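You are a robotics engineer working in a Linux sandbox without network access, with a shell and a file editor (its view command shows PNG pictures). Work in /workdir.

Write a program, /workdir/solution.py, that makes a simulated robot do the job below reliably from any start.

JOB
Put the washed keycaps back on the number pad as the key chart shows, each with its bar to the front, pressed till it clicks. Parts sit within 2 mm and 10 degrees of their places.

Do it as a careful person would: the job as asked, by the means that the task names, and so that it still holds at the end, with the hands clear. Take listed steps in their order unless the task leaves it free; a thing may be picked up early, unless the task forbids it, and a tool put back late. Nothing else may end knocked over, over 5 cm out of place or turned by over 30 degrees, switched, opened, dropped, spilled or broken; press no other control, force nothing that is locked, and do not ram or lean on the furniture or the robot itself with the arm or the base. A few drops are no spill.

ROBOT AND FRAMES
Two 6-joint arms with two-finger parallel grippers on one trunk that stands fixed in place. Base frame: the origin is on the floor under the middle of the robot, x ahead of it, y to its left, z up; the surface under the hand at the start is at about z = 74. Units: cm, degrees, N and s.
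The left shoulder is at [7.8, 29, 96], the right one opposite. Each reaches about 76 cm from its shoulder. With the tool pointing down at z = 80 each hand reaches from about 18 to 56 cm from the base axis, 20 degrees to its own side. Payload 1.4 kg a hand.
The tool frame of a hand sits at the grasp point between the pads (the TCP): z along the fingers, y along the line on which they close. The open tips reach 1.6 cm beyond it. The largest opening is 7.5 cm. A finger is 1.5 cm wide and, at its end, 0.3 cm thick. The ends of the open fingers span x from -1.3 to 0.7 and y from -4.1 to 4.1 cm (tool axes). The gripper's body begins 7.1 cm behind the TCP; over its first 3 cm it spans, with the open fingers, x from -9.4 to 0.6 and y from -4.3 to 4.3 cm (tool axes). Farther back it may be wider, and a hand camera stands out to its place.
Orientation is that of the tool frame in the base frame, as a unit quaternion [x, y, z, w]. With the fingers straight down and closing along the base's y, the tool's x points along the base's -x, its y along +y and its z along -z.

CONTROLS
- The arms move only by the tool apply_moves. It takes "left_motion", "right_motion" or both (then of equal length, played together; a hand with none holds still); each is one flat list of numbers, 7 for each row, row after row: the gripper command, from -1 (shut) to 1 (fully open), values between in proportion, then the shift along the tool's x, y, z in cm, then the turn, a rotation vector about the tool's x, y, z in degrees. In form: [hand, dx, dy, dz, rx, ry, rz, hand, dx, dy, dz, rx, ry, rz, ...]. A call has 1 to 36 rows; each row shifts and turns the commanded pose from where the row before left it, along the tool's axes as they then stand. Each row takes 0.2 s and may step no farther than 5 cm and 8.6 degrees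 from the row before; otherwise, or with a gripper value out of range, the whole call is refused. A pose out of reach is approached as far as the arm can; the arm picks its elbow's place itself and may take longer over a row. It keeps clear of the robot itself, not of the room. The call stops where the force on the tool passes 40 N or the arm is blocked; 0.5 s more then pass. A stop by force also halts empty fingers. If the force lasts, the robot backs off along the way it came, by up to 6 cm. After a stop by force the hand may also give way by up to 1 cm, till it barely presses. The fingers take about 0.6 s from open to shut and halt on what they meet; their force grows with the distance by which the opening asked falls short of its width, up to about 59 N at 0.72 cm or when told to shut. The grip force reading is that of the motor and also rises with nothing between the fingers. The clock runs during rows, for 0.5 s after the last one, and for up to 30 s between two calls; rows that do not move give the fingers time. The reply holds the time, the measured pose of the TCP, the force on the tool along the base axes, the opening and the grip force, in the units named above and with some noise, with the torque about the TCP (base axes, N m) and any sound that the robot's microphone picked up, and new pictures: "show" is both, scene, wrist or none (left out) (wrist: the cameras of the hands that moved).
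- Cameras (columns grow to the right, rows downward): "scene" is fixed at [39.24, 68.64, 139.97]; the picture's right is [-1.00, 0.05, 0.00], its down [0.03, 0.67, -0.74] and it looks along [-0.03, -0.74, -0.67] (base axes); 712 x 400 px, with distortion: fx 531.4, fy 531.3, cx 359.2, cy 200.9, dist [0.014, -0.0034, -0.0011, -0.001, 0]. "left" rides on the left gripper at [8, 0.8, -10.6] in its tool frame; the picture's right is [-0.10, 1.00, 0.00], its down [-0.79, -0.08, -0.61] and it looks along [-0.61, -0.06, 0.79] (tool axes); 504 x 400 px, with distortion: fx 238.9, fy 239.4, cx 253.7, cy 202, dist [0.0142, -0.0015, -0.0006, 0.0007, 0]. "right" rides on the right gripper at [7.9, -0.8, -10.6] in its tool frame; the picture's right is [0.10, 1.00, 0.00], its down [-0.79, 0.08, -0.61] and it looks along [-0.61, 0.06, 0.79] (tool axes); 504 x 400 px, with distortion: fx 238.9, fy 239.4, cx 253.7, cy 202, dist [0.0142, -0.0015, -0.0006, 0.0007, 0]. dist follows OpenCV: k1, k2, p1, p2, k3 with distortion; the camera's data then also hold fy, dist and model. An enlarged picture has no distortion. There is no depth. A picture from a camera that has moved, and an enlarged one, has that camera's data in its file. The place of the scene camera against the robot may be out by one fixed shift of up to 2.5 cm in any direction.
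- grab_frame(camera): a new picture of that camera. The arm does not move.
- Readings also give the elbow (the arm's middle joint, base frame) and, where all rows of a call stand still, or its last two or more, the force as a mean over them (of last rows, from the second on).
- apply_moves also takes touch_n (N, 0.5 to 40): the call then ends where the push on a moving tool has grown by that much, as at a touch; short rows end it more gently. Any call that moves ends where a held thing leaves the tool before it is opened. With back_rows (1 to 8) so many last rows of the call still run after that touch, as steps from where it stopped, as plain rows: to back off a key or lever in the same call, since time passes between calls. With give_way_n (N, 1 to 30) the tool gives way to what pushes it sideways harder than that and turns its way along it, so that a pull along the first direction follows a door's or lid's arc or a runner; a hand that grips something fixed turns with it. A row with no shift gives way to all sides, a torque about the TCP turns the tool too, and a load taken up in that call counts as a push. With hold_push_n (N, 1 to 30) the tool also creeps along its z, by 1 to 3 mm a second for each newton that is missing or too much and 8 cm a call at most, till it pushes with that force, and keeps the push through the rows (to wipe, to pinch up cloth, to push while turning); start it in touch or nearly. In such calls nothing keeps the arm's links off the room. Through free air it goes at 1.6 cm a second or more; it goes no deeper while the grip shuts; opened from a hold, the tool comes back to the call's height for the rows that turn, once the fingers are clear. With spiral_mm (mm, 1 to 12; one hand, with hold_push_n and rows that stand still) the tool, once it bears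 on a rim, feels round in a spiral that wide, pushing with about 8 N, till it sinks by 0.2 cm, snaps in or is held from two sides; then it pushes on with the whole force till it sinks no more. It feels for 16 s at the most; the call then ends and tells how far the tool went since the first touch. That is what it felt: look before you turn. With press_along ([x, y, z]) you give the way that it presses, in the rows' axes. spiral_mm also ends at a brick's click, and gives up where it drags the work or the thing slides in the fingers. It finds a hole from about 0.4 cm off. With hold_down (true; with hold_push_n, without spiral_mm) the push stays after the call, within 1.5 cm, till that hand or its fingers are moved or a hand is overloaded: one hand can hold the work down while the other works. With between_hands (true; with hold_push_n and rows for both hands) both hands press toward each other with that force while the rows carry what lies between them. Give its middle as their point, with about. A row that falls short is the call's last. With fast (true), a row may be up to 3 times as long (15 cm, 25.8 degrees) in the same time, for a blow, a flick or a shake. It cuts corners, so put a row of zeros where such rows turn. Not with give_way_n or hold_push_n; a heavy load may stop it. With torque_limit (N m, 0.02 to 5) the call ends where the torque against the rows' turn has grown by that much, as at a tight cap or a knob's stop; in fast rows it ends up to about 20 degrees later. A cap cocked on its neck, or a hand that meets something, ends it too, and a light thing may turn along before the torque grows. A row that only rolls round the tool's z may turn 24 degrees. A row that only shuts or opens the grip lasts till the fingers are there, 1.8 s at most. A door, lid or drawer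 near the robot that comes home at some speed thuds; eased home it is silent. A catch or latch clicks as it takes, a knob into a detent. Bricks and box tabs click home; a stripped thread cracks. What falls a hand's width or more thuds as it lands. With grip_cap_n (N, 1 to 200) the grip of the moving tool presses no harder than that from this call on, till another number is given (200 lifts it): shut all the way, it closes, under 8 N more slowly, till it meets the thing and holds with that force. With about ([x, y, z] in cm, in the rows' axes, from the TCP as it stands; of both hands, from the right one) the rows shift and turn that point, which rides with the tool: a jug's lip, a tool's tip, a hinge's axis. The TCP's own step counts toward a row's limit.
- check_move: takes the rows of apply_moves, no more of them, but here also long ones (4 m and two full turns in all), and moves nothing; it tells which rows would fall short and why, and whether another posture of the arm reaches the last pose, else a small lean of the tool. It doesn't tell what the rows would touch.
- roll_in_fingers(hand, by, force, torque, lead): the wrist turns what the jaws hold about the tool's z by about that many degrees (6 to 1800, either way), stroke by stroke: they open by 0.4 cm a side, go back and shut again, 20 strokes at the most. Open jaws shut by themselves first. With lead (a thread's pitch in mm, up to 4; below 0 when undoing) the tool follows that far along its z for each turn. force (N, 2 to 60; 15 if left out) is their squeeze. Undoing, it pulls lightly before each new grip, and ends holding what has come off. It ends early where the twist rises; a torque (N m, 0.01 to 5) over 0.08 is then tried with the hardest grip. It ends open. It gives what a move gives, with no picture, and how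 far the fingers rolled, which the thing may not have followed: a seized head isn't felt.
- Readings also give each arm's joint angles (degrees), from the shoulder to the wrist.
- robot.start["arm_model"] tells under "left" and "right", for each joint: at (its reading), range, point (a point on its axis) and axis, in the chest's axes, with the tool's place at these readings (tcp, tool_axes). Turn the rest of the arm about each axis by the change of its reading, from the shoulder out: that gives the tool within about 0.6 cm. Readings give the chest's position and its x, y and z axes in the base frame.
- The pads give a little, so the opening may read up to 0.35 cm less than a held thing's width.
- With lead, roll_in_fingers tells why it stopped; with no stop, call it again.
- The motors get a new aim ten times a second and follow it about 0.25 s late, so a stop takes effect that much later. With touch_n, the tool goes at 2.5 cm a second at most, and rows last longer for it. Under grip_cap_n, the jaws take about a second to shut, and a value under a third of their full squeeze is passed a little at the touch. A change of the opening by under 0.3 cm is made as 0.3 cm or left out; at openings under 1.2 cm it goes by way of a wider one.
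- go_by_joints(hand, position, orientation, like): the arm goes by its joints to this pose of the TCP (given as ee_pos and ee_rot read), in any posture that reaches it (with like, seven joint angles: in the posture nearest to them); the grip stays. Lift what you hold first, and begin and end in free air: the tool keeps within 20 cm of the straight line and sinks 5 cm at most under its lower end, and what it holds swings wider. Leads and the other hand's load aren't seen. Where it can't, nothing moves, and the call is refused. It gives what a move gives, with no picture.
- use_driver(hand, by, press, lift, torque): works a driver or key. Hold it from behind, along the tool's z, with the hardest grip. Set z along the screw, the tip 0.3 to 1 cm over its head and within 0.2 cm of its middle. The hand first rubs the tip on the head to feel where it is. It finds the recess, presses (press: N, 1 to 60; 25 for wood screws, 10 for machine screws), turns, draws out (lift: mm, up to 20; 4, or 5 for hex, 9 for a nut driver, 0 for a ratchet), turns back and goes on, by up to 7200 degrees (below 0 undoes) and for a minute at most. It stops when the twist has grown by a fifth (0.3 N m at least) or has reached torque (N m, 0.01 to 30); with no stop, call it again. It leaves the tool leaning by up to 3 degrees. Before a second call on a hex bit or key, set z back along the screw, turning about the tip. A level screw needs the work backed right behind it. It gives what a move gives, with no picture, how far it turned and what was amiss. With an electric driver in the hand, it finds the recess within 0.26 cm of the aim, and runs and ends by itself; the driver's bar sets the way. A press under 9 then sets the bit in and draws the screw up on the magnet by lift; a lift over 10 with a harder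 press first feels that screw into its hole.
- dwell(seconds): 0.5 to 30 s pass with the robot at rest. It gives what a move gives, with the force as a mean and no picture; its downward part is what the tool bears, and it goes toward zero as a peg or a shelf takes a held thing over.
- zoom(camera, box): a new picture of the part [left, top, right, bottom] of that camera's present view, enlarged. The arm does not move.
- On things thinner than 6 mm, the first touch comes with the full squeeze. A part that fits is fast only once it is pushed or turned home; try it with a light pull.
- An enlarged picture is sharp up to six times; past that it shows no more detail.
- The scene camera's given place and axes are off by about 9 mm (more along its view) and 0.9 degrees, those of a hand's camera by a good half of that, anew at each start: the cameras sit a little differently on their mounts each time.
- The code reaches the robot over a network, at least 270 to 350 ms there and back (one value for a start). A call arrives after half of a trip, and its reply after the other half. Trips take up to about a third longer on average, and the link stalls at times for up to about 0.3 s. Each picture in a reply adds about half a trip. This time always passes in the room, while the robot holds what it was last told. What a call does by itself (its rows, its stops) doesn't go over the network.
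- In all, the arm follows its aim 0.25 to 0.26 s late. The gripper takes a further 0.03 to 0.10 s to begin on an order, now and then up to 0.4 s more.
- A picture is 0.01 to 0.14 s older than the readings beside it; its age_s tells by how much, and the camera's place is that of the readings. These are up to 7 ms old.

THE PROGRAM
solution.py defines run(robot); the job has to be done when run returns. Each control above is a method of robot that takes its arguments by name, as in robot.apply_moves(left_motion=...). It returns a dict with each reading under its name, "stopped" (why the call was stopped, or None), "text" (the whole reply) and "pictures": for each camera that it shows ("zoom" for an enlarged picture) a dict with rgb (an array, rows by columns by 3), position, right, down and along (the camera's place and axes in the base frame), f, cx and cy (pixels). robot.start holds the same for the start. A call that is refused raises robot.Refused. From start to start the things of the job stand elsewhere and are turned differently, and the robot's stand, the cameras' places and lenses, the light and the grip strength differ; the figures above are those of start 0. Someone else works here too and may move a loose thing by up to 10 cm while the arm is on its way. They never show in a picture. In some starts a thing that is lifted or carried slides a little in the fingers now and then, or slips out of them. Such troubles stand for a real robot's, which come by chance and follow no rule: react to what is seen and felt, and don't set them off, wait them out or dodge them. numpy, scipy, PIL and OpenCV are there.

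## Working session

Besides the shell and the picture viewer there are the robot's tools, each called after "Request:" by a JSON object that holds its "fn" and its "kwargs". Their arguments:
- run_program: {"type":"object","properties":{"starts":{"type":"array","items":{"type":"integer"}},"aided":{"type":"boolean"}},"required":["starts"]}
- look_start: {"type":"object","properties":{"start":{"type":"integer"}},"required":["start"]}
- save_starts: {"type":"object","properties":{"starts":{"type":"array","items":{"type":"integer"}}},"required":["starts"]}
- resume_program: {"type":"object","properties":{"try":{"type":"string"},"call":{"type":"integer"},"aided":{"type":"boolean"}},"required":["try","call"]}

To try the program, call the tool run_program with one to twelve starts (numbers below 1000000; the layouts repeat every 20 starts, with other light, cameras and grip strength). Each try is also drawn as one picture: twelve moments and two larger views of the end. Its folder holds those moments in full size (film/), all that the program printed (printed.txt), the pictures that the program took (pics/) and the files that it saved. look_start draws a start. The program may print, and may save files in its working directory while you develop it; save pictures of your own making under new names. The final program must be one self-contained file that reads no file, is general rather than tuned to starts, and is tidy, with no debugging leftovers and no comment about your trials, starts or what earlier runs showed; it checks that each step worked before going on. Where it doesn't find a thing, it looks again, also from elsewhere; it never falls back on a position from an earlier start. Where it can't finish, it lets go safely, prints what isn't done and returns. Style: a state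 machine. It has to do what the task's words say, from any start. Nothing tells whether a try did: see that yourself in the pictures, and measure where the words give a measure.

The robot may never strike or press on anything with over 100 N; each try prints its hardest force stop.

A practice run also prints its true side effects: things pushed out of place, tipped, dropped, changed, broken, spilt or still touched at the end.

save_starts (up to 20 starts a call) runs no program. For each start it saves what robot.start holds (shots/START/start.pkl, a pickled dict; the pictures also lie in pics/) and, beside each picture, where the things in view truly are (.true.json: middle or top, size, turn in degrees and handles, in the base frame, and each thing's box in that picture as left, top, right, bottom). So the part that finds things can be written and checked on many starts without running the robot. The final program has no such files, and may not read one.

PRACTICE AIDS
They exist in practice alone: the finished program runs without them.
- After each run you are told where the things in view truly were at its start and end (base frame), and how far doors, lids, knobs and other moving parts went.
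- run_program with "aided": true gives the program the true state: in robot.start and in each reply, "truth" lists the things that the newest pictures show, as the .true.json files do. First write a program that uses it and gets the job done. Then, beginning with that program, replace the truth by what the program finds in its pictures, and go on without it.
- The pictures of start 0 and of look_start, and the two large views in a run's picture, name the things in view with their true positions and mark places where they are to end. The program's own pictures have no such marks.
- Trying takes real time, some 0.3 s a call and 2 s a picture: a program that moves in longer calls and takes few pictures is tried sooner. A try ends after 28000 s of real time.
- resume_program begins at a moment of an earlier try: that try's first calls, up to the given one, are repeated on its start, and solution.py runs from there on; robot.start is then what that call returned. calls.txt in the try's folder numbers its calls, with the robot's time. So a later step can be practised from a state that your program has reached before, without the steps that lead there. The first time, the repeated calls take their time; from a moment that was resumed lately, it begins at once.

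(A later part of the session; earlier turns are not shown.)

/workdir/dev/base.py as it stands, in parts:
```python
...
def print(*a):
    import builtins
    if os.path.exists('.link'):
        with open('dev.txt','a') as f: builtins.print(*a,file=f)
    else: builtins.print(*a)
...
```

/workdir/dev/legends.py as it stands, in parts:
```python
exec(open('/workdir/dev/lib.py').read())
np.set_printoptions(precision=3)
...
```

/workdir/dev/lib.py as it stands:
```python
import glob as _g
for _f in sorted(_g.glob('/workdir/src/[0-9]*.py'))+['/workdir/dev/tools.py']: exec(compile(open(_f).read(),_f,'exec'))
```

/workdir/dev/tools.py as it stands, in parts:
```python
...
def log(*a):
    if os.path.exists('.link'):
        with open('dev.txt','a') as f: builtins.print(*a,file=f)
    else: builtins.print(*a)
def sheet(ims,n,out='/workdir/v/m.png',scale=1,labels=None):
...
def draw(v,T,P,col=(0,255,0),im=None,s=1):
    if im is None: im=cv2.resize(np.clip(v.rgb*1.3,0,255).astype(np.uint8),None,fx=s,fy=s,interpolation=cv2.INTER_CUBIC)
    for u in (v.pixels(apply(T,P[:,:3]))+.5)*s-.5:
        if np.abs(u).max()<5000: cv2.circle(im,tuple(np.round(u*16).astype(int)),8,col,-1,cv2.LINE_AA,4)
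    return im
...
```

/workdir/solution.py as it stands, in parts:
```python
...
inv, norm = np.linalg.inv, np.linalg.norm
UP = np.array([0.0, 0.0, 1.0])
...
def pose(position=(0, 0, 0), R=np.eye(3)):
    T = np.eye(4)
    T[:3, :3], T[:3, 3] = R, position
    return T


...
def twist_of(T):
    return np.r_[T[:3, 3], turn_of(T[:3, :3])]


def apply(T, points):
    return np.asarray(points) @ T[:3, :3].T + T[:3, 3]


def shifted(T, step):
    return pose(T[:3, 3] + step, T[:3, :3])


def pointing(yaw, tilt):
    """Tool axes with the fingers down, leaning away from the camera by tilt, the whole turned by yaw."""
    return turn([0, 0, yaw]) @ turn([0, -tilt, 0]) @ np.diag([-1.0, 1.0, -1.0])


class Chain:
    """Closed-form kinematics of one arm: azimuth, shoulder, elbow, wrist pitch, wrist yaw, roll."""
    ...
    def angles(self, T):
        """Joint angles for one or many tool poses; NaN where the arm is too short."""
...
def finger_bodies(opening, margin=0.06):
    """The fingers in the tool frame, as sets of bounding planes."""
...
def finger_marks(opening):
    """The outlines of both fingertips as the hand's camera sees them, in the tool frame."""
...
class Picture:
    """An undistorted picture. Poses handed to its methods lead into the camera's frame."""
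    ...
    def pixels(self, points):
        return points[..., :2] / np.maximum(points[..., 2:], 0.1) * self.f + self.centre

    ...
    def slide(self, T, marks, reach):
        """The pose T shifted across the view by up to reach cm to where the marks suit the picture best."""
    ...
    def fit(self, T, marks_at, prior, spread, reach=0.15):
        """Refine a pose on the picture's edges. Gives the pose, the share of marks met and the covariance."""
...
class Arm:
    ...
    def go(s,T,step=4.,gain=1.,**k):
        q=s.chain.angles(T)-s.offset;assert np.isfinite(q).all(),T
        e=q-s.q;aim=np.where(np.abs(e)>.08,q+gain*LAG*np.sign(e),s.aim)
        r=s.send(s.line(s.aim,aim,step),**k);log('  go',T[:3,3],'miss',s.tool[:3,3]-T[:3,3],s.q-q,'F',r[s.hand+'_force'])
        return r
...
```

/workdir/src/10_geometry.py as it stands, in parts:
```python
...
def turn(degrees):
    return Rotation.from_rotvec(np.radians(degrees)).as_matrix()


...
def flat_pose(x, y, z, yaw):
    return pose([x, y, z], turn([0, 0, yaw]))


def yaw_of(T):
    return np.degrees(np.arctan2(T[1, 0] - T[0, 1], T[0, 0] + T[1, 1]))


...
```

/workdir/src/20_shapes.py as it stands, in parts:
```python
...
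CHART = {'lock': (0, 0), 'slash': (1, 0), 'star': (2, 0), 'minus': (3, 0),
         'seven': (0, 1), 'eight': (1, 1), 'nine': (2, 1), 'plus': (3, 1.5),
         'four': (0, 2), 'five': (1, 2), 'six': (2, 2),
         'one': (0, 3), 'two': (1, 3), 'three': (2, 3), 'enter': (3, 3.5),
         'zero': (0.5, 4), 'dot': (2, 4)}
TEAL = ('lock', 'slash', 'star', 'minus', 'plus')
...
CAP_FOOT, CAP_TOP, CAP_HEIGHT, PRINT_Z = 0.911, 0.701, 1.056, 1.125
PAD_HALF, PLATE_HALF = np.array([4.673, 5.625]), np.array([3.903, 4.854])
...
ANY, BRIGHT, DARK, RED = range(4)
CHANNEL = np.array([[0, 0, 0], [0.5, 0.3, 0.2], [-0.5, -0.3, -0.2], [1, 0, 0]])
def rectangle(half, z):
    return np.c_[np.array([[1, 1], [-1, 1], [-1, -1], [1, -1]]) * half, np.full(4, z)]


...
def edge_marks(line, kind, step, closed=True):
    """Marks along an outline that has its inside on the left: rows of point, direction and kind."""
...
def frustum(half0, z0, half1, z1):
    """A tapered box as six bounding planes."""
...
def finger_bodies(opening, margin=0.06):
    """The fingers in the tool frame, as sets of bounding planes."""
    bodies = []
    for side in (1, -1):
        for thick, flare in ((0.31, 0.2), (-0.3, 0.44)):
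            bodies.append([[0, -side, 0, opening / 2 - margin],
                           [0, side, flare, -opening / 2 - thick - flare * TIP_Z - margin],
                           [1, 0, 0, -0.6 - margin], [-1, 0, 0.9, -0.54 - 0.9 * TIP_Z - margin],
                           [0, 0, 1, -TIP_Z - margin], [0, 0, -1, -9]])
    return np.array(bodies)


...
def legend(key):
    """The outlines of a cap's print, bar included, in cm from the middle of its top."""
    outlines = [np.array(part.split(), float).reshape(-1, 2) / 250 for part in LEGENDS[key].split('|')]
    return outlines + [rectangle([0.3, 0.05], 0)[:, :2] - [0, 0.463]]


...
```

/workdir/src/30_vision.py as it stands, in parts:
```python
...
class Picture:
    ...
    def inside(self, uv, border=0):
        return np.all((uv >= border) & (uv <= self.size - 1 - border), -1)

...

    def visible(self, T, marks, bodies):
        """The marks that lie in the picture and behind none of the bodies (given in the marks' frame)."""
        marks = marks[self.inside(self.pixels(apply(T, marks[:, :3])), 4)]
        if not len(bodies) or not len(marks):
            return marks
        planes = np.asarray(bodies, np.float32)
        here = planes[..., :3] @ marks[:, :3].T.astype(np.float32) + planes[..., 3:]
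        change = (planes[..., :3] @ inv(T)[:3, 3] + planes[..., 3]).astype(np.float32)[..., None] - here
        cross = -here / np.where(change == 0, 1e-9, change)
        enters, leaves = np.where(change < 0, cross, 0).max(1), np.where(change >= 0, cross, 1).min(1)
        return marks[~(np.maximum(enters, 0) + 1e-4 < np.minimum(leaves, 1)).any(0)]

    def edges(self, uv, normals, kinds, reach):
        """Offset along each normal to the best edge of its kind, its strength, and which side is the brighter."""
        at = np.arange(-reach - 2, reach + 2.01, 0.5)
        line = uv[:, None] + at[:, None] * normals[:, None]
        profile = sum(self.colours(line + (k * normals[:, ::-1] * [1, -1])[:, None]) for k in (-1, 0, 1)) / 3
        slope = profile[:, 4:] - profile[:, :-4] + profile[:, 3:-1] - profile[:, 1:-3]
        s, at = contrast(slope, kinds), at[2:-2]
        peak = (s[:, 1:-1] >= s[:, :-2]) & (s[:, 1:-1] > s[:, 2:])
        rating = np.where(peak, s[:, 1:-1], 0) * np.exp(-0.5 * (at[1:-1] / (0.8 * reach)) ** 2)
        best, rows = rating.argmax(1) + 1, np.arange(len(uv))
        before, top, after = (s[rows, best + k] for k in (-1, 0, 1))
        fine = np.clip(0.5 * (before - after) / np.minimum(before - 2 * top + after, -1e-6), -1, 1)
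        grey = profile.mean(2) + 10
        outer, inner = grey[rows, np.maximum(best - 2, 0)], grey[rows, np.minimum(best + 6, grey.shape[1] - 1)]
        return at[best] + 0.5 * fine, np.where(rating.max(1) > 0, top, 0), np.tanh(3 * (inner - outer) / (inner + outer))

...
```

```bash
cd /workdir; cat > src/40_arm.py <<'E'


# ---------------------------------------------------------------- the arms

TABLE_Z, PAD_Z = 74.0, 74.2
OPEN, GRIP_FORCE = 7.5, 30
STIFFNESS = np.radians([80, 80, 80, 10, 10, 10])  # N m for each degree that a joint is off its aim
FRICTION = np.array([0.28, 1.0, 0.6, 0.55, 0.5, 0.45])  # degrees by which a moving joint trails its aim


class Arm:
    """One arm, steered in joint angles. q is what the motors read; q + offset is where the links are."""

    def __init__(self, robot, hand):
        self.robot, self.hand, self.side = robot, hand, 1 if hand == 'left' else -1
        self.chain = Chain(robot.start, hand)
        self.offset, self.sag = np.zeros(6), np.zeros(6)
        self.read(robot.start)
        self.aim, self.grip, self.parked = self.q, OPEN, False
        self.wide = Picture(robot.start['pictures'][hand])
        self.given_mount = self.mount = inv(self.chain.tool(self.q)) @ self.wide.place

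    def read(self, reply):
        R = Rotation.from_quat(reply[self.hand + '_ee_rot']).as_matrix()
        self.q = self.chain.angles(pose(reply[self.hand + '_ee_pos'], R))
        self.opening, self.text = reply[self.hand + '_opening'], reply.get('text', '')

    @property
    def tool(self):
        return self.chain.tool(self.q + self.offset)

    @property
    def camera(self):
        return self.tool @ self.mount

    def joints(self, T):
        return self.chain.angles(T) - self.offset

    def room(self, T):
        """Degrees that one or many tool poses leave to the nearest joint limit or the stretched elbow."""
        q = self.joints(T)
        low, high = self.chain.limits.T
        spare = np.minimum(np.minimum(q - low, high - q).min(-1) * 3, q[..., 2] + min(self.offset[2], 0))
        return np.nan_to_num(spare, nan=-90)

    def between(self, a, b, step=4.8):
        """Joint aims from a to b, in steps that fit a row."""
        count = 1
        while True:
            aims = np.linspace(a, b, count + 1)
            tools = [self.chain.tool(q) for q in aims]
            moves = np.array([twist_of(inv(A) @ B) for A, B in zip(tools, tools[1:])])
            excess = max(norm(moves[:, :3], axis=1).max() / step, norm(moves[:, 3:], axis=1).max() / 8.4)
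            if excess <= 1:
                return list(aims[1:])
            count = max(count + 1, int(count * excess))

    def send(self, path):
        """Play joint aims as rows; a number among them is a new opening. True if nothing stopped the arm."""
        steps, last = [], self.aim
        for item in path:
            if np.ndim(item) == 0:
                self.grip, item = float(item), last
            steps += [(self.grip, q) for q in self.between(last, item)]
            last = item
        for first in range(0, len(steps), 36):
            rows = []
            for grip, q in steps[first:first + 36]:
                rows += [2 * grip / OPEN - 1, *twist_of(inv(self.chain.tool(self.aim)) @ self.chain.tool(q))]
                self.aim = q
            reply = self.robot.apply_moves(**{self.hand + '_motion': [float(x) for x in rows]},
                                           grip_cap_n=GRIP_FORCE, show='none')
            self.read(reply)
            dev_move(self, reply, steps)  # dev
            if reply['stopped']:
                self.aim = self.q
                return False
        return True

    def route(self, start, goal):
        """Joint aims between two postures on a way that sinks below neither of them."""
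        aims = self.between(start, goal)
        heights = np.linspace(*(self.chain.tool(q + self.offset)[2, 3] for q in (start, goal)), len(aims) + 1)[1:]
        for k, z in enumerate(heights):
            T = self.chain.tool(aims[k] + self.offset)
            T = shifted(T, UP * max(0, z - T[2, 3]))
            aims[k] = self.joints(T) if self.room(T) > 0 else aims[k]
        return self.between(start, aims[0])[:-1] + aims

    def rise(self, z):
        """Joint aims that take the tool straight up to height z, or as far as it can go."""
        T, aims = self.tool, []
        count = int(np.ceil(max(0, z - T[2, 3]) / 1.2))
        for height in np.linspace(0, z - T[2, 3], count + 1)[1:]:
            if self.room(shifted(T, UP * height)) > 0:
                q = self.joints(shifted(T, UP * height))
                aims.append(q + self.sag + FRICTION * np.clip((q - self.q) * 2, -1, 1))
        return aims

    def travel(self, T, z, before=()):
        """Go up to height z at least, over, and down to the tool pose T."""
        goal = self.joints(T)
        above = shifted(T, UP * max(0, z - T[2, 3]))
        above = self.joints(above) if self.room(above) > 0 else goal
        up = self.rise(z)
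        path = up + self.route(up[-1] if up else self.aim, above + self.sag)
        self.parked = False
        return self.send([*before, *path, goal + self.sag + FRICTION * np.sign(goal - path[max(len(path) - 2, 0)])])

    def park(self):
        if not self.parked:
            self.parked = self.travel(pose([26, 42 * self.side, 96], pointing(0, 0)), 86)

    def look(self, point=None, zoom=1.0):
        """A picture enlarged about a point of the room, or about a pixel of the wide view."""
        if point is None:
            point = self.wide.size / 2
        uv = point if len(point) == 2 else self.wide.pixels(apply(inv(self.camera), point))
        half = self.wide.size / zoom / 2
        uv = np.clip(uv, half, self.wide.size - half)
        box = [int(x) for x in np.round(np.r_[uv - half, uv + half])]
        shot = self.robot.zoom(camera=self.hand, box=box)['pictures']['zoom']
        picture = Picture(shot)
        self.q = self.chain.angles(picture.place @ inv(self.given_mount))
        dev_look(self, shot)  # dev
        return picture

    def fingers(self):
        """The fingers as bodies in the camera's frame."""
        return finger_bodies(self.opening) @ self.mount

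    def calibrate(self):
        """Find how the camera truly sits on the hand from its view of the open fingertips."""
        picture = self.look(self.tool[:3, 3], 2.4)
        marks, given = finger_marks(self.opening), inv(self.given_mount)
        starts = [picture.slide(shifted(given, [0, 0, depth]), marks, 1.2) for depth in (-1.2, -0.4, 0.4, 1.2)]
        fits = [picture.fit(T, lambda _: marks, given, [2, 2, 2, 0.3, 0.3, 0.3]) for T in starts]
        T, share, _ = max(fits, key=lambda fit: fit[1])
        log('mount', self.hand, twist_of(self.given_mount @ T), share)  # dev
        self.mount = inv(T)
        return share > 0.8
E
cat >> dev/tools.py <<'E'
HIST=[]
def dev_move(a,r,steps):
    HIST.append(('move',a.hand,np.array([q for g,q in steps]),a.q.copy(),a.offset.copy(),{k:v for k,v in r.items() if k not in('pictures','text','truth')}))
    extra=[l for l in r['text'].split('\n') if not l.startswith(('left_','right_','chest','clock','left joints','right joints','truth'))]
    if extra:log('   TEXT',extra)
def dev_look(a,shot):
    HIST.append(('look',a.hand,{k:v for k,v in shot.items()},a.q.copy(),a.offset.copy(),a.opening,a.mount.copy()))
def truth(r):
    return {t['name'].split()[0]:t for t in r.get('truth',[])}
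E
cat > dev/build.sh <<'E'
cd /workdir; cat src/[0-9]*.py dev/tools.py - > solution.py
E
bash dev/build.sh <<'E'
def run(robot):
  T={}
  try:
    A=[Arm(robot,h) for h in('left','right')]
    for a in A: a.park();a.calibrate()
    for a in A:
        s=a.side
        for name,p,yaw,tilt,g in (('pad',(43,5*s+3,92),-10*s,12,7.5),('near',(37,14*s+3,92),0,-12,7.5),('far',(48,20*s+5,92),0,22,7.5),('farshut',(48,20*s+5,92),0,22,0)):
            P=pose(p,pointing(yaw,tilt));log(name,a.room(P))
            a.travel(P,90,[g,g,g,g]);log(a.tool[:3,3]-p)
            a.look()
            if name!='farshut':
              for u in(126,378):a.look(np.array([u,100]),2)
        a.send([7.5]);a.park()
    T=truth(robot.grab_frame(camera='scene'))
  finally:
    pickle.dump((robot.start,HIST,T),open('log.pkl','wb'))
E
```

```text
(no output)
```

Request:
{"fn": "run_program", "kwargs": {"starts": [100,109], "aided": true}}

```text
start 100: the program ran to its end; ended at 57 s after 37 calls; force stops 0; side effects: none; picture: runs/016_start100/film.png
truly, at the start (base frame, cm): number pad middle [48.5, 5.0, 74.7], turned -90.0 degrees; lock keycap middle [39.6, 0.9, 74.5], turned -57.0 degrees; slash keycap middle [45.7, -8.4, 74.5], turned -91.0 degrees; star keycap middle [40.3, 17.8, 74.5], turned -68.0 degrees; minus keycap middle [36.8, 26.2, 74.5], turned -72.0 degrees; seven keycap middle [51.2, -6.4, 74.5], turned -27.0 degrees; eight keycap middle [58.1, 23.3, 74.5], turned -100.0 degrees; nine keycap middle [30.0, -7.2, 74.5], turned -62.0 degrees; plus keycap middle [34.1, 7.1, 74.5], turned -98.0 degrees; four keycap middle [55.6, 12.7, 74.5], turned -93.0 degrees; five keycap middle [54.7, -12.1, 74.5], turned -80.0 degrees; six keycap middle [38.9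, -3.8, 74.5], turned -64.0 degrees; one keycap middle [55.8, -3.2, 74.5], turned -73.0 degrees; two keycap middle [45.5, -24.0, 74.5], turned -11.0 degrees; three keycap middle [53.9, 22.4, 74.5], turned -109.0 degrees; enter keycap middle [50.9, 27.0, 74.5], turned -128.0 degrees
truly, at the end (base frame, cm): number pad middle [48.5, 5.0, 74.7], turned -90.0 degrees; lock keycap middle [39.6, 0.9, 74.5], turned -57.0 degrees; slash keycap middle [45.7, -8.4, 74.5], turned -91.0 degrees; star keycap middle [40.3, 17.8, 74.5], turned -68.0 degrees; minus keycap middle [36.8, 26.2, 74.5], turned -72.0 degrees; seven keycap middle [51.2, -6.4, 74.5], turned -27.0 degrees; eight keycap middle [58.1, 23.3, 74.5], turned -100.0 degrees; nine keycap middle [30.0, -7.2, 74.5], turned -62.0 degrees; plus keycap middle [34.1, 7.1, 74.5], turned -98.0 degrees; four keycap middle [55.6, 12.7, 74.5], turned -93.0 degrees; five keycap middle [54.7, -12.1, 74.5], turned -80.0 degrees; six keycap middle [38.9, -3.8, 74.5], turned -64.0 degrees; one keycap middle [55.8, -3.2, 74.5], turned -73.0 degrees; two keycap middle [45.5, -24.0, 74.5], turned -11.0 degrees; three keycap middle [53.9, 22.4, 74.5], turned -109.0 degrees; enter keycap middle [50.9, 27.0, 74.5], turned -128.0 degrees

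start 109: the program ran to its end; ended at 52 s after 37 calls; force stops 0; side effects: none; picture: runs/016_start109/film.png
truly, at the start (base frame, cm): number pad middle [52.8, 4.1, 74.7], turned 5.0 degrees; lock keycap middle [66.8, -2.3, 74.5], turned -87.0 degrees; slash keycap middle [38.3, -17.7, 74.5], turned 52.0 degrees; star keycap middle [41.2, 8.8, 74.5], turned -131.0 degrees; minus keycap middle [39.8, 20.5, 74.5], turned -126.0 degrees; seven keycap middle [43.2, -1.4, 74.5], turned -91.0 degrees; eight keycap middle [47.9, 28.0, 74.5], turned -96.0 degrees; nine keycap middle [36.8, -6.8, 74.5], turned -106.0 degrees; plus keycap middle [36.1, 7.6, 74.5], turned -84.0 degrees; four keycap middle [54.3, 17.7, 74.5], turned -117.0 degrees; five keycap middle [61.4, -14.4, 74.5], turned -101.0 degrees; six keycap middle [46.3, -14.8, 74.5], turned -12.0 degrees; one keycap middle [59.5, -6.1, 74.5], turned -139.0 degrees; two keycap middle [52.8, -7.4, 74.5], turned -106.0 degrees; three keycap middle [49.8, 31.9, 74.5], turned -136.0 degrees; enter keycap middle [48.0, 13.0, 74.5], turned -88.0 degrees
truly, at the end (base frame, cm): number pad middle [52.8, 4.1, 74.7], turned 5.0 degrees; lock keycap middle [66.8, -2.3, 74.5], turned -87.0 degrees; slash keycap middle [38.3, -17.7, 74.5], turned 52.0 degrees; star keycap middle [41.2, 8.8, 74.5], turned -131.0 degrees; minus keycap middle [39.8, 20.5, 74.5], turned -126.0 degrees; seven keycap middle [43.2, -1.4, 74.5], turned -91.0 degrees; eight keycap middle [47.9, 28.0, 74.5], turned -96.0 degrees; nine keycap middle [36.8, -6.8, 74.5], turned -106.0 degrees; plus keycap middle [36.1, 7.6, 74.5], turned -84.0 degrees; four keycap middle [54.3, 17.7, 74.5], turned -117.0 degrees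; five keycap middle [61.4, -14.4, 74.5], turned -101.0 degrees; six keycap middle [46.3, -14.8, 74.5], turned -12.0 degrees; one keycap middle [59.5, -6.1, 74.5], turned -139.0 degrees; two keycap middle [52.8, -7.4, 74.5], turned -106.0 degrees; three keycap middle [49.8, 31.9, 74.5], turned -136.0 degrees; enter keycap middle [48.0, 13.0, 74.5], turned -88.0 degrees
```

```bash
cd /workdir; cat runs/016_start100/dev.txt runs/016_start109/dev.txt; python3 - <<'E'
exec(open('dev/lib.py').read())
ims=[]
for r in ('016_start100','016_start109'):
    st,H,T=pickle.load(open(f'runs/{r}/log.pkl','rb'))
    L=[h for h in H if h[0]=='look']
    print(L[2][2].keys(),L[2][2]['rgb'].shape,L[2][2]['f'],L[3][2]['rgb'].shape,L[3][2]['f'],L[0][2]['rgb'].shape)
    ims+=[h[2]['rgb'] for h in L if h[2]['f']<300]
sheet(ims,4,scale=.8)
E
```

```text
mount left [ 0.36 -0.25 -0.87  0.16  0.52  0.13] 1.0
mount right [-0.22  0.08 -0.44 -0.05  0.57  0.28] 0.9242424242424242
pad 57.564442244074115
[-0.06 -0.1  -0.17]
near 21.120415411125933
[-0.02  0.1  -0.14]
far 76.26520421048981
[-0.18  0.12 -0.16]
farshut 76.26520421048981
[-0.1  -0.03 -0.2 ]
pad 41.29840231721561
[ 0.03  0.23 -0.06]
near 11.498996632423612
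[-0.11 -0.1  -0.06]
far 67.62541465550426
[ 0.05 -0.05 -0.17]
farshut 67.62541465550426
[ 0.13  0.   -0.12]
mount left [ 1.2  -0.2  -1.14 -0.11  0.42 -0.34] 1.0
mount right [ 0.34  0.19 -0.16  0.07  0.72  0.21] 1.0
pad 57.516721459833434
[-0.24 -0.3  -0.18]
near 21.128654585077285
[-0.03  0.03 -0.24]
far 76.22293403471735
[-0.05 -0.13  0.01]
farshut 76.22293403471735
[-0.04  0.04  0.25]
pad 41.22286886921493
[-0.08  0.28 -0.05]
near 11.456198870075838
[-0.04 -0.01 -0.01]
far 67.58291100488925
[ 0.    0.04 -0.09]
farshut 67.58291100488925
[-0.02  0.04  0.01]
dict_keys(['position', 'right', 'down', 'along', 'f', 'cx', 'cy', 'age_s', 'rgb']) (396, 504, 3) 238.8 (396, 504, 3) 478.2 (396, 504, 3)
dict_keys(['position', 'right', 'down', 'along', 'f', 'cx', 'cy', 'age_s', 'rgb']) (396, 504, 3) 238.8 (396, 504, 3) 478.2 (396, 504, 3)
```

View /workdir/v/m.png

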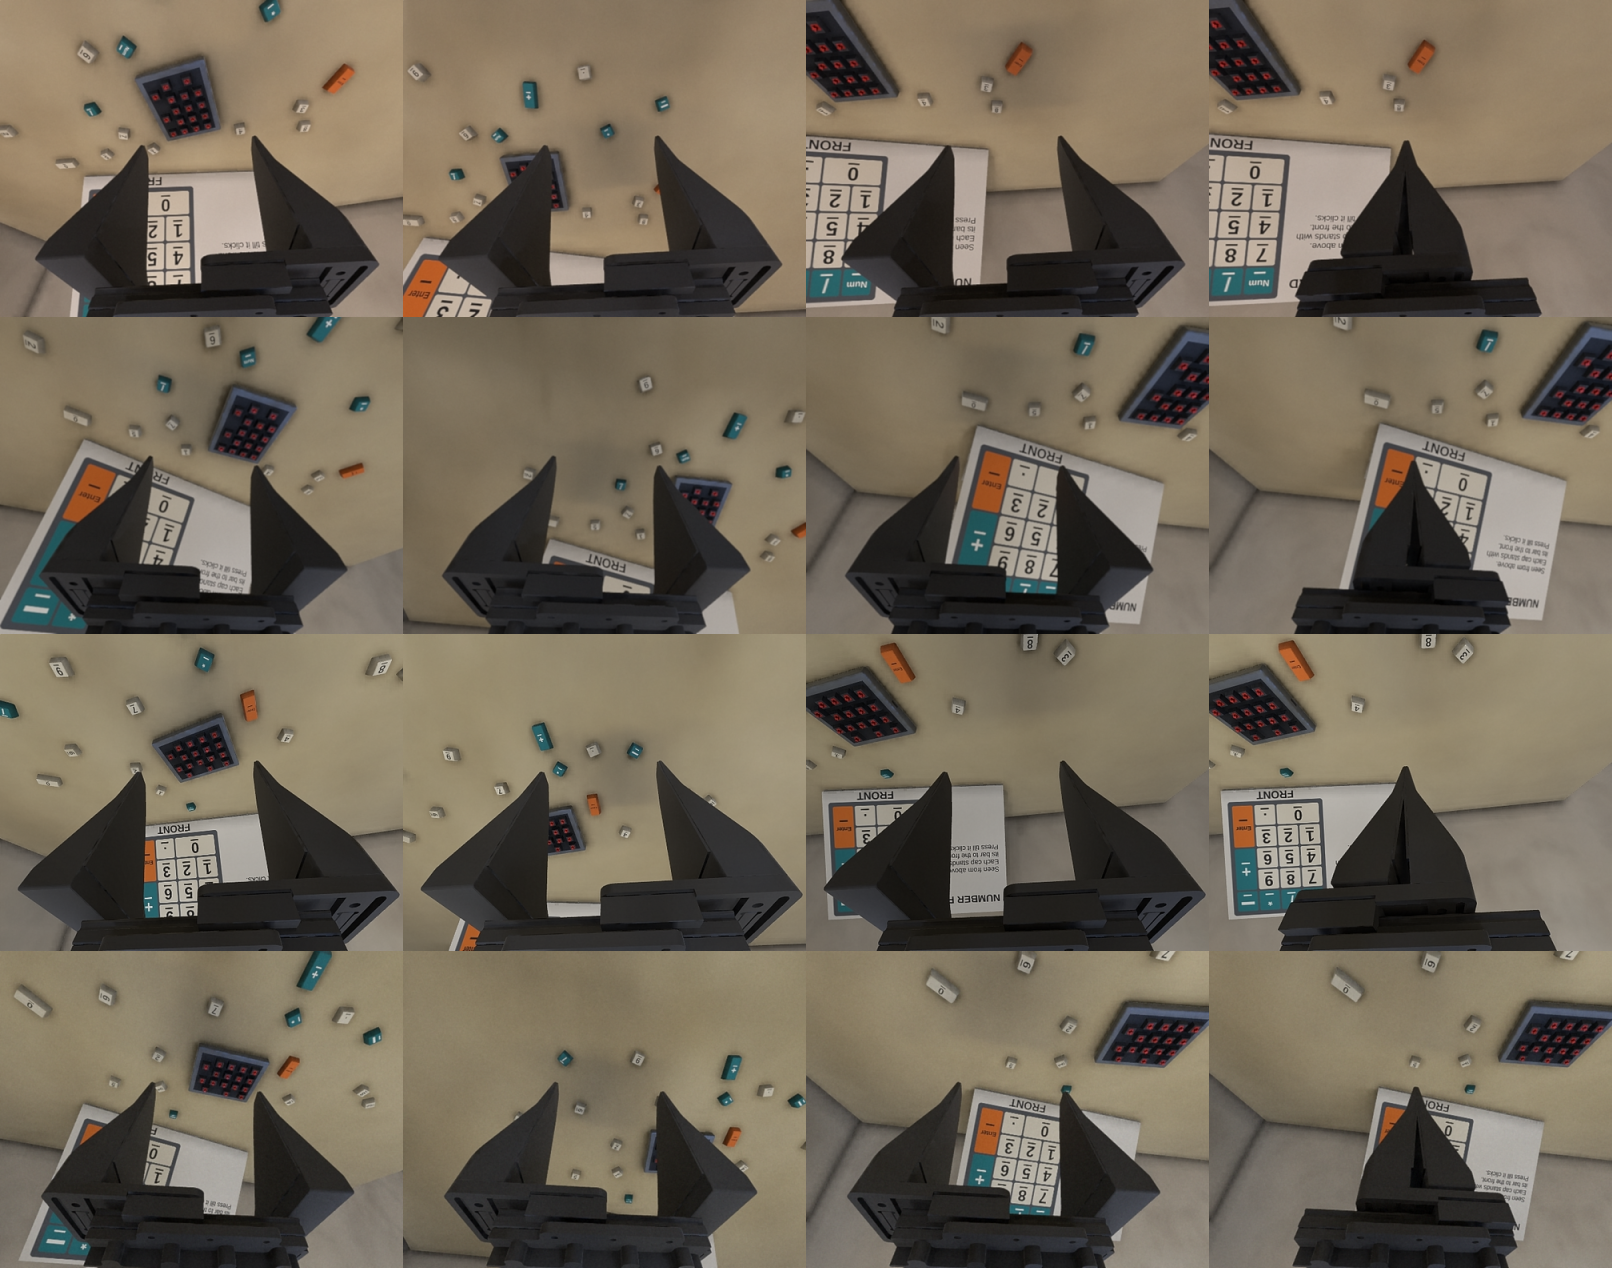

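```bash
cd /workdir; python3 - <<'E'
s=open('src/30_vision.py').read()
old=s[s.index("    def visible(self"):s.index("    def edges(self")]
new='''    def sees(self, T, points, bodies):
        """Which points lie in the picture and behind none of the bodies (given in the points' frame)."""
        seen = self.inside(self.pixels(apply(T, points)), 4)
        planes = np.asarray(bodies, np.float32).reshape(-1, 6, 4)
        here = planes[..., :3] @ points.T.astype(np.float32) + planes[..., 3:]
        change = (planes[..., :3] @ inv(T)[:3, 3] + planes[..., 3]).astype(np.float32)[..., None] - here
        cross = -here / np.where(change == 0, 1e-9, change)
        enters, leaves = np.where(change < 0, cross, 0).max(1), np.where(change >= 0, cross, 1).min(1)
        return seen & ~(np.maximum(enters, 0) + 1e-4 < np.minimum(leaves, 1)).any(0)

    def visible(self, T, marks, bodies):
        return marks[self.sees(T, marks[:, :3], bodies)]

    def top_view(self, T, half, scale, bodies):
        """The plane z = 0 of the frame T seen from above: colours, what is in view, and the points."""
        x, y = (np.arange(-h * scale, h * scale + 0.5) / scale for h in np.broadcast_to(half, 2))
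        points = np.dstack([*np.meshgrid(x, y), np.zeros((len(y), len(x)))])
        seen = self.sees(T, points.reshape(-1, 3), bodies @ T).reshape(points.shape[:2])
        excess = self.f / norm(T[:3, 3]) / scale
        smooth = cv2.GaussianBlur(self.rgb, (0, 0), 0.4 * excess) if excess > 1.5 else self.rgb
        return np.maximum(self.colours(self.pixels(apply(T, points)), smooth), 0), seen, points

'''
s=s.replace(old,new);open('src/30_vision.py','w').write(s)
s=open('src/20_shapes.py').read()
s=s.replace('''    """The fingers in the tool frame, as sets of bounding planes."""
    bodies = []
''','''    """The gripper's body and its fingers in the tool frame, as sets of bounding planes."""
    bodies = [frustum([6, 9], -12, [6, 9], -6.2) @ pose([5.2, 0, 0])]
''');open('src/20_shapes.py','w').write(s)
E
cat > src/35_find.py <<'E'


# ---------------------------------------------------------------- finding things without a guess

def peaks(score, radius, floor):
    """Rows and columns of the local maxima above floor, best first."""
    size = 2 * int(radius) + 1
    disc = cv2.getStructuringElement(cv2.MORPH_ELLIPSE, (size, size))
    found = np.argwhere((score >= cv2.dilate(score, disc)) & (score > floor))
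    return found[np.argsort(-score[tuple(found.T)])]


def mean_over(kernel, image, seen):
    """The mean of what is in view under a kernel, and the share of the kernel that is in view."""
    kernel, seen = np.float32(kernel / kernel.sum()), seen.astype(np.float32)
    share = cv2.filter2D(seen, -1, kernel, borderType=cv2.BORDER_CONSTANT)
    return cv2.filter2D(image * seen, -1, kernel, borderType=cv2.BORDER_CONSTANT) / np.maximum(share, 0.05), share


def pad_guesses(picture, camera, bodies):
    """Likely poses of the pad in the room: where a dark frame of its size lies on the lighter table."""
    area, scale = pose([50, 5, PAD_Z + 0.8]), 3
    colours, seen, points = picture.top_view(inv(camera) @ area, [28, 40], scale, bodies)
    red = np.log(colours[..., 0] + 10)
    grid = np.dstack(np.meshgrid(*[np.arange(-9 * scale, 9 * scale + 1) / scale] * 2))
    yaws, scores = np.arange(0, 180, 7.5), []
    for yaw in yaws:
        local = grid @ turn([0, 0, yaw])[:2, :2]
        beyond = np.abs(local) - PAD_HALF
        rim, outside = np.abs(beyond.max(2) + 0.6) < 0.6, np.abs(beyond.max(2) - 0.9) < 0.7
        steps = []
        for axis, sign in ((0, 1), (0, -1), (1, 1), (1, -1)):
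            side = (beyond.argmax(2) == axis) & (local[..., axis] * sign > 0)
            (inner, in_view), (outer, out_view) = (mean_over(part & side, red, seen) for part in (rim, outside))
            steps.append(np.clip(outer - inner, -0.5, 1.2) * np.clip(3 * np.minimum(in_view, out_view), 0, 1))
        scores.append(np.mean(steps, 0) + 0.5 * np.min(steps, 0))
    scores = np.array(scores)
    return [flat_pose(*apply(area, points[r, c])[:2], PAD_Z, yaws[scores[:, r, c].argmax()])
            for r, c in peaks(scores.max(0), 4 * scale, 0.25)]


def cap_guesses(picture, camera, bodies):
    """Likely places of caps in the room, best first: small patches that stand out from a plain surround."""
    area, scale = pose([48, 5, TABLE_Z + 0.6]), 5
    colours, seen, points = picture.top_view(inv(camera) @ area, [30, 50], scale, bodies)
    level = np.log(colours + 15)
    rounded_level = np.uint8(np.clip((level - 2.7) * 85, 0, 255))
    rounded_level[~seen] = np.median(rounded_level[seen], 0) if seen.any() else 0
    change = level - (cv2.medianBlur(rounded_level, 6 * scale + 1) / 85 + 2.7)
    grey = change.mean(2, keepdims=True)
    odd = np.float32(np.sqrt(grey[..., 0] ** 2 + 6 * np.square(change - grey).mean(2)))
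    radius = np.hypot(*np.meshgrid(*[np.arange(-4 * scale, 4 * scale + 1) / scale] * 2))
    middle, in_view = mean_over(np.exp(-0.5 * (radius / 0.7) ** 2), np.minimum(odd, 0.9), seen)
    busy, _ = mean_over((radius > 2.2) & (radius < 3.2), np.float32(odd > 0.12), seen)
    found = [(r, c) for r, c in peaks(middle * (in_view > 0.3), 2.2 * scale, 0.06) if in_view[r, c] > 0.8]
    rating = [min(middle[r, c], 0.16) * (1 - busy[r, c]) ** 2 for r, c in found]
    return [(rating[k], apply(area, points[found[k]])) for k in np.argsort(rating)[::-1]]


PRINT_SCALE = 24


@lru_cache(None)
def print_template(key, yaw):
    """The middle of a cap's top as top_view would show it, ink against plastic."""
    fine, half = 4 * PRINT_SCALE, 4 * int(0.64 * PRINT_SCALE) + 2
    image = np.zeros((2 * half, 2 * half), np.uint8)
    outlines = [np.int32((line @ turn([0, 0, -yaw])[:2, :2] * fine + half - 0.5) * 16) for line in legend(key)]
    cv2.fillPoly(image, outlines, 255, cv2.LINE_AA, 4)
    image = cv2.resize(image.astype(np.float32), None, fx=0.25, fy=0.25, interpolation=cv2.INTER_AREA)
    return cv2.GaussianBlur(image, (0, 0), 0.8) * (1 if key in TEAL else -1)


def read_print(picture, camera, point, bodies, keys=CHART, reach=1.2):
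    """Which cap stands upright near a point of the table: (likeness, key, pose in the room), best first."""
    plane = pose([*point[:2], TABLE_Z + PRINT_Z])
    colours, _, points = picture.top_view(inv(camera) @ plane, 0.625 + reach, PRINT_SCALE, bodies)
    grey = cv2.GaussianBlur(colours @ np.float32(CHANNEL[BRIGHT]), (0, 0), 0.5)
    disc = cv2.getStructuringElement(cv2.MORPH_ELLIPSE, print_template('one', 0).shape)
    results = []
    for key in keys:
        yaws = range(0, 360, 6)
        maps = np.nan_to_num([cv2.matchTemplate(grey, print_template(key, yaw), cv2.TM_CCOEFF_NORMED, mask=disc) for yaw in yaws])
        k, r, c = np.unravel_index(maps.argmax(), maps.shape)
        x, y, _ = apply(plane, points[r + len(disc) // 2, c + len(disc) // 2])
        results.append((maps[k, r, c], key, flat_pose(x, y, TABLE_Z, yaws[k])))
    return sorted(results, key=lambda result: -result[0])
E
cat > dev/t_find.py <<'E'
exec(open('/workdir/dev/lib.py').read())
import json
def truths(s):
    th={}
    for f in glob.glob(f'/workdir/shots/{s%20}/pics/*.true.json'):
        for t in json.load(open(f))['things']: th[t['name'].split()[0]]=t
    return th
ims=[]
for r,s in (('016_start100',0),('016_start109',9)):
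    st,H,_=pickle.load(open(f'/workdir/runs/{r}/log.pkl','rb'));th=truths(s)
    for h in H:
        if h[0]!='look' or h[2]['f']>300 or h[5]<5:continue
        _,hand,shot,q,off,op,mount=h;ch=Chain(st,hand);p=Picture(shot);cam=ch.tool(q)@mount;B=finger_bodies(op,.25)@mount
        t=time.time();G=pad_guesses(p,cam,B);t1=time.time()-t
        im=np.uint8(p.rgb)
        for g in G[:1]: draw(p,inv(cam)@g,edge_marks(rectangle(PAD_HALF,1),0,.3),im=im)
        t=time.time();C=cap_guesses(p,cam,B);t2=time.time()-t
        for sc,c in C:
            u=p.pixels(apply(inv(cam),c)).astype(int);cv2.circle(im,tuple(u),10,(255,0,0),1);cv2.putText(im,f'{sc*100:.0f}',tuple(u+10),0,.4,(255,255,0))
        print(hand,[(g[:2,3].round(1),yaw_of(g).round()) for g in G[:3]],th['number']['centre'],th['number']['yaw'],len(C),round(t1,2),round(t2,2))
        ims.append(im)
sheet(ims,3)
E
python3 dev/t_find.py
```

```text
left [(array([49.7,  3.3]), np.float64(82.0)), (array([75.7, -8. ]), np.float64(75.0)), (array([ 65. , -12.3]), np.float64(82.0))] [48.5, 5.0, 74.7] -90.0 18 0.76 0.13
left [(array([48. ,  4.7]), np.float64(98.0)), (array([42.7, -4.3]), np.float64(172.0)), (array([39. ,  4.3]), np.float64(98.0))] [48.5, 5.0, 74.7] -90.0 11 0.71 0.09
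left [(array([50. ,  5.7]), np.float64(75.0)), (array([ 74.7, -11. ]), np.float64(60.0)), (array([67., -9.]), np.float64(172.0))] [48.5, 5.0, 74.7] -90.0 15 0.71 0.09
right [(array([50. ,  7.3]), np.float64(82.0)), (array([ 69.7, -16. ]), np.float64(158.0)), (array([29.7,  8.7]), np.float64(53.0))] [48.5, 5.0, 74.7] -90.0 24 0.71 0.12
right [(array([50. ,  4.7]), np.float64(45.0)), (array([43.3,  6. ]), np.float64(0.0))] [48.5, 5.0, 74.7] -90.0 12 0.7 0.09
right [(array([50.7,  6. ]), np.float64(172.0)), (array([ 71.7, -15. ]), np.float64(165.0))] [48.5, 5.0, 74.7] -90.0 19 0.7 0.09
left [(array([52. ,  4.3]), np.float64(7.0)), (array([ 34.3, -20. ]), np.float64(90.0))] [52.8, 4.1, 74.7] 5.0 16 0.7 0.12
left [(array([51.,  5.]), np.float64(172.0)), (array([45.7,  9.3]), np.float64(112.0)), (array([38.7,  4.3]), np.float64(22.0))] [52.8, 4.1, 74.7] 5.0 9 0.7 0.09
left [(array([52.7,  5. ]), np.float64(7.0))] [52.8, 4.1, 74.7] 5.0 13 0.69 0.09
right [(array([52.7,  5. ]), np.float64(0.0)), (array([33.7, 13. ]), np.float64(0.0)), (array([33.7,  4. ]), np.float64(0.0))] [52.8, 4.1, 74.7] 5.0 21 0.7 0.13
right [(array([38.7, 26.7]), np.float64(165.0)), (array([51.3,  2.7]), np.float64(90.0))] [52.8, 4.1, 74.7] 5.0 9 0.69 0.09
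right [(array([53.7,  4.3]), np.float64(0.0))] [52.8, 4.1, 74.7] 5.0 9 0.7 0.09
```

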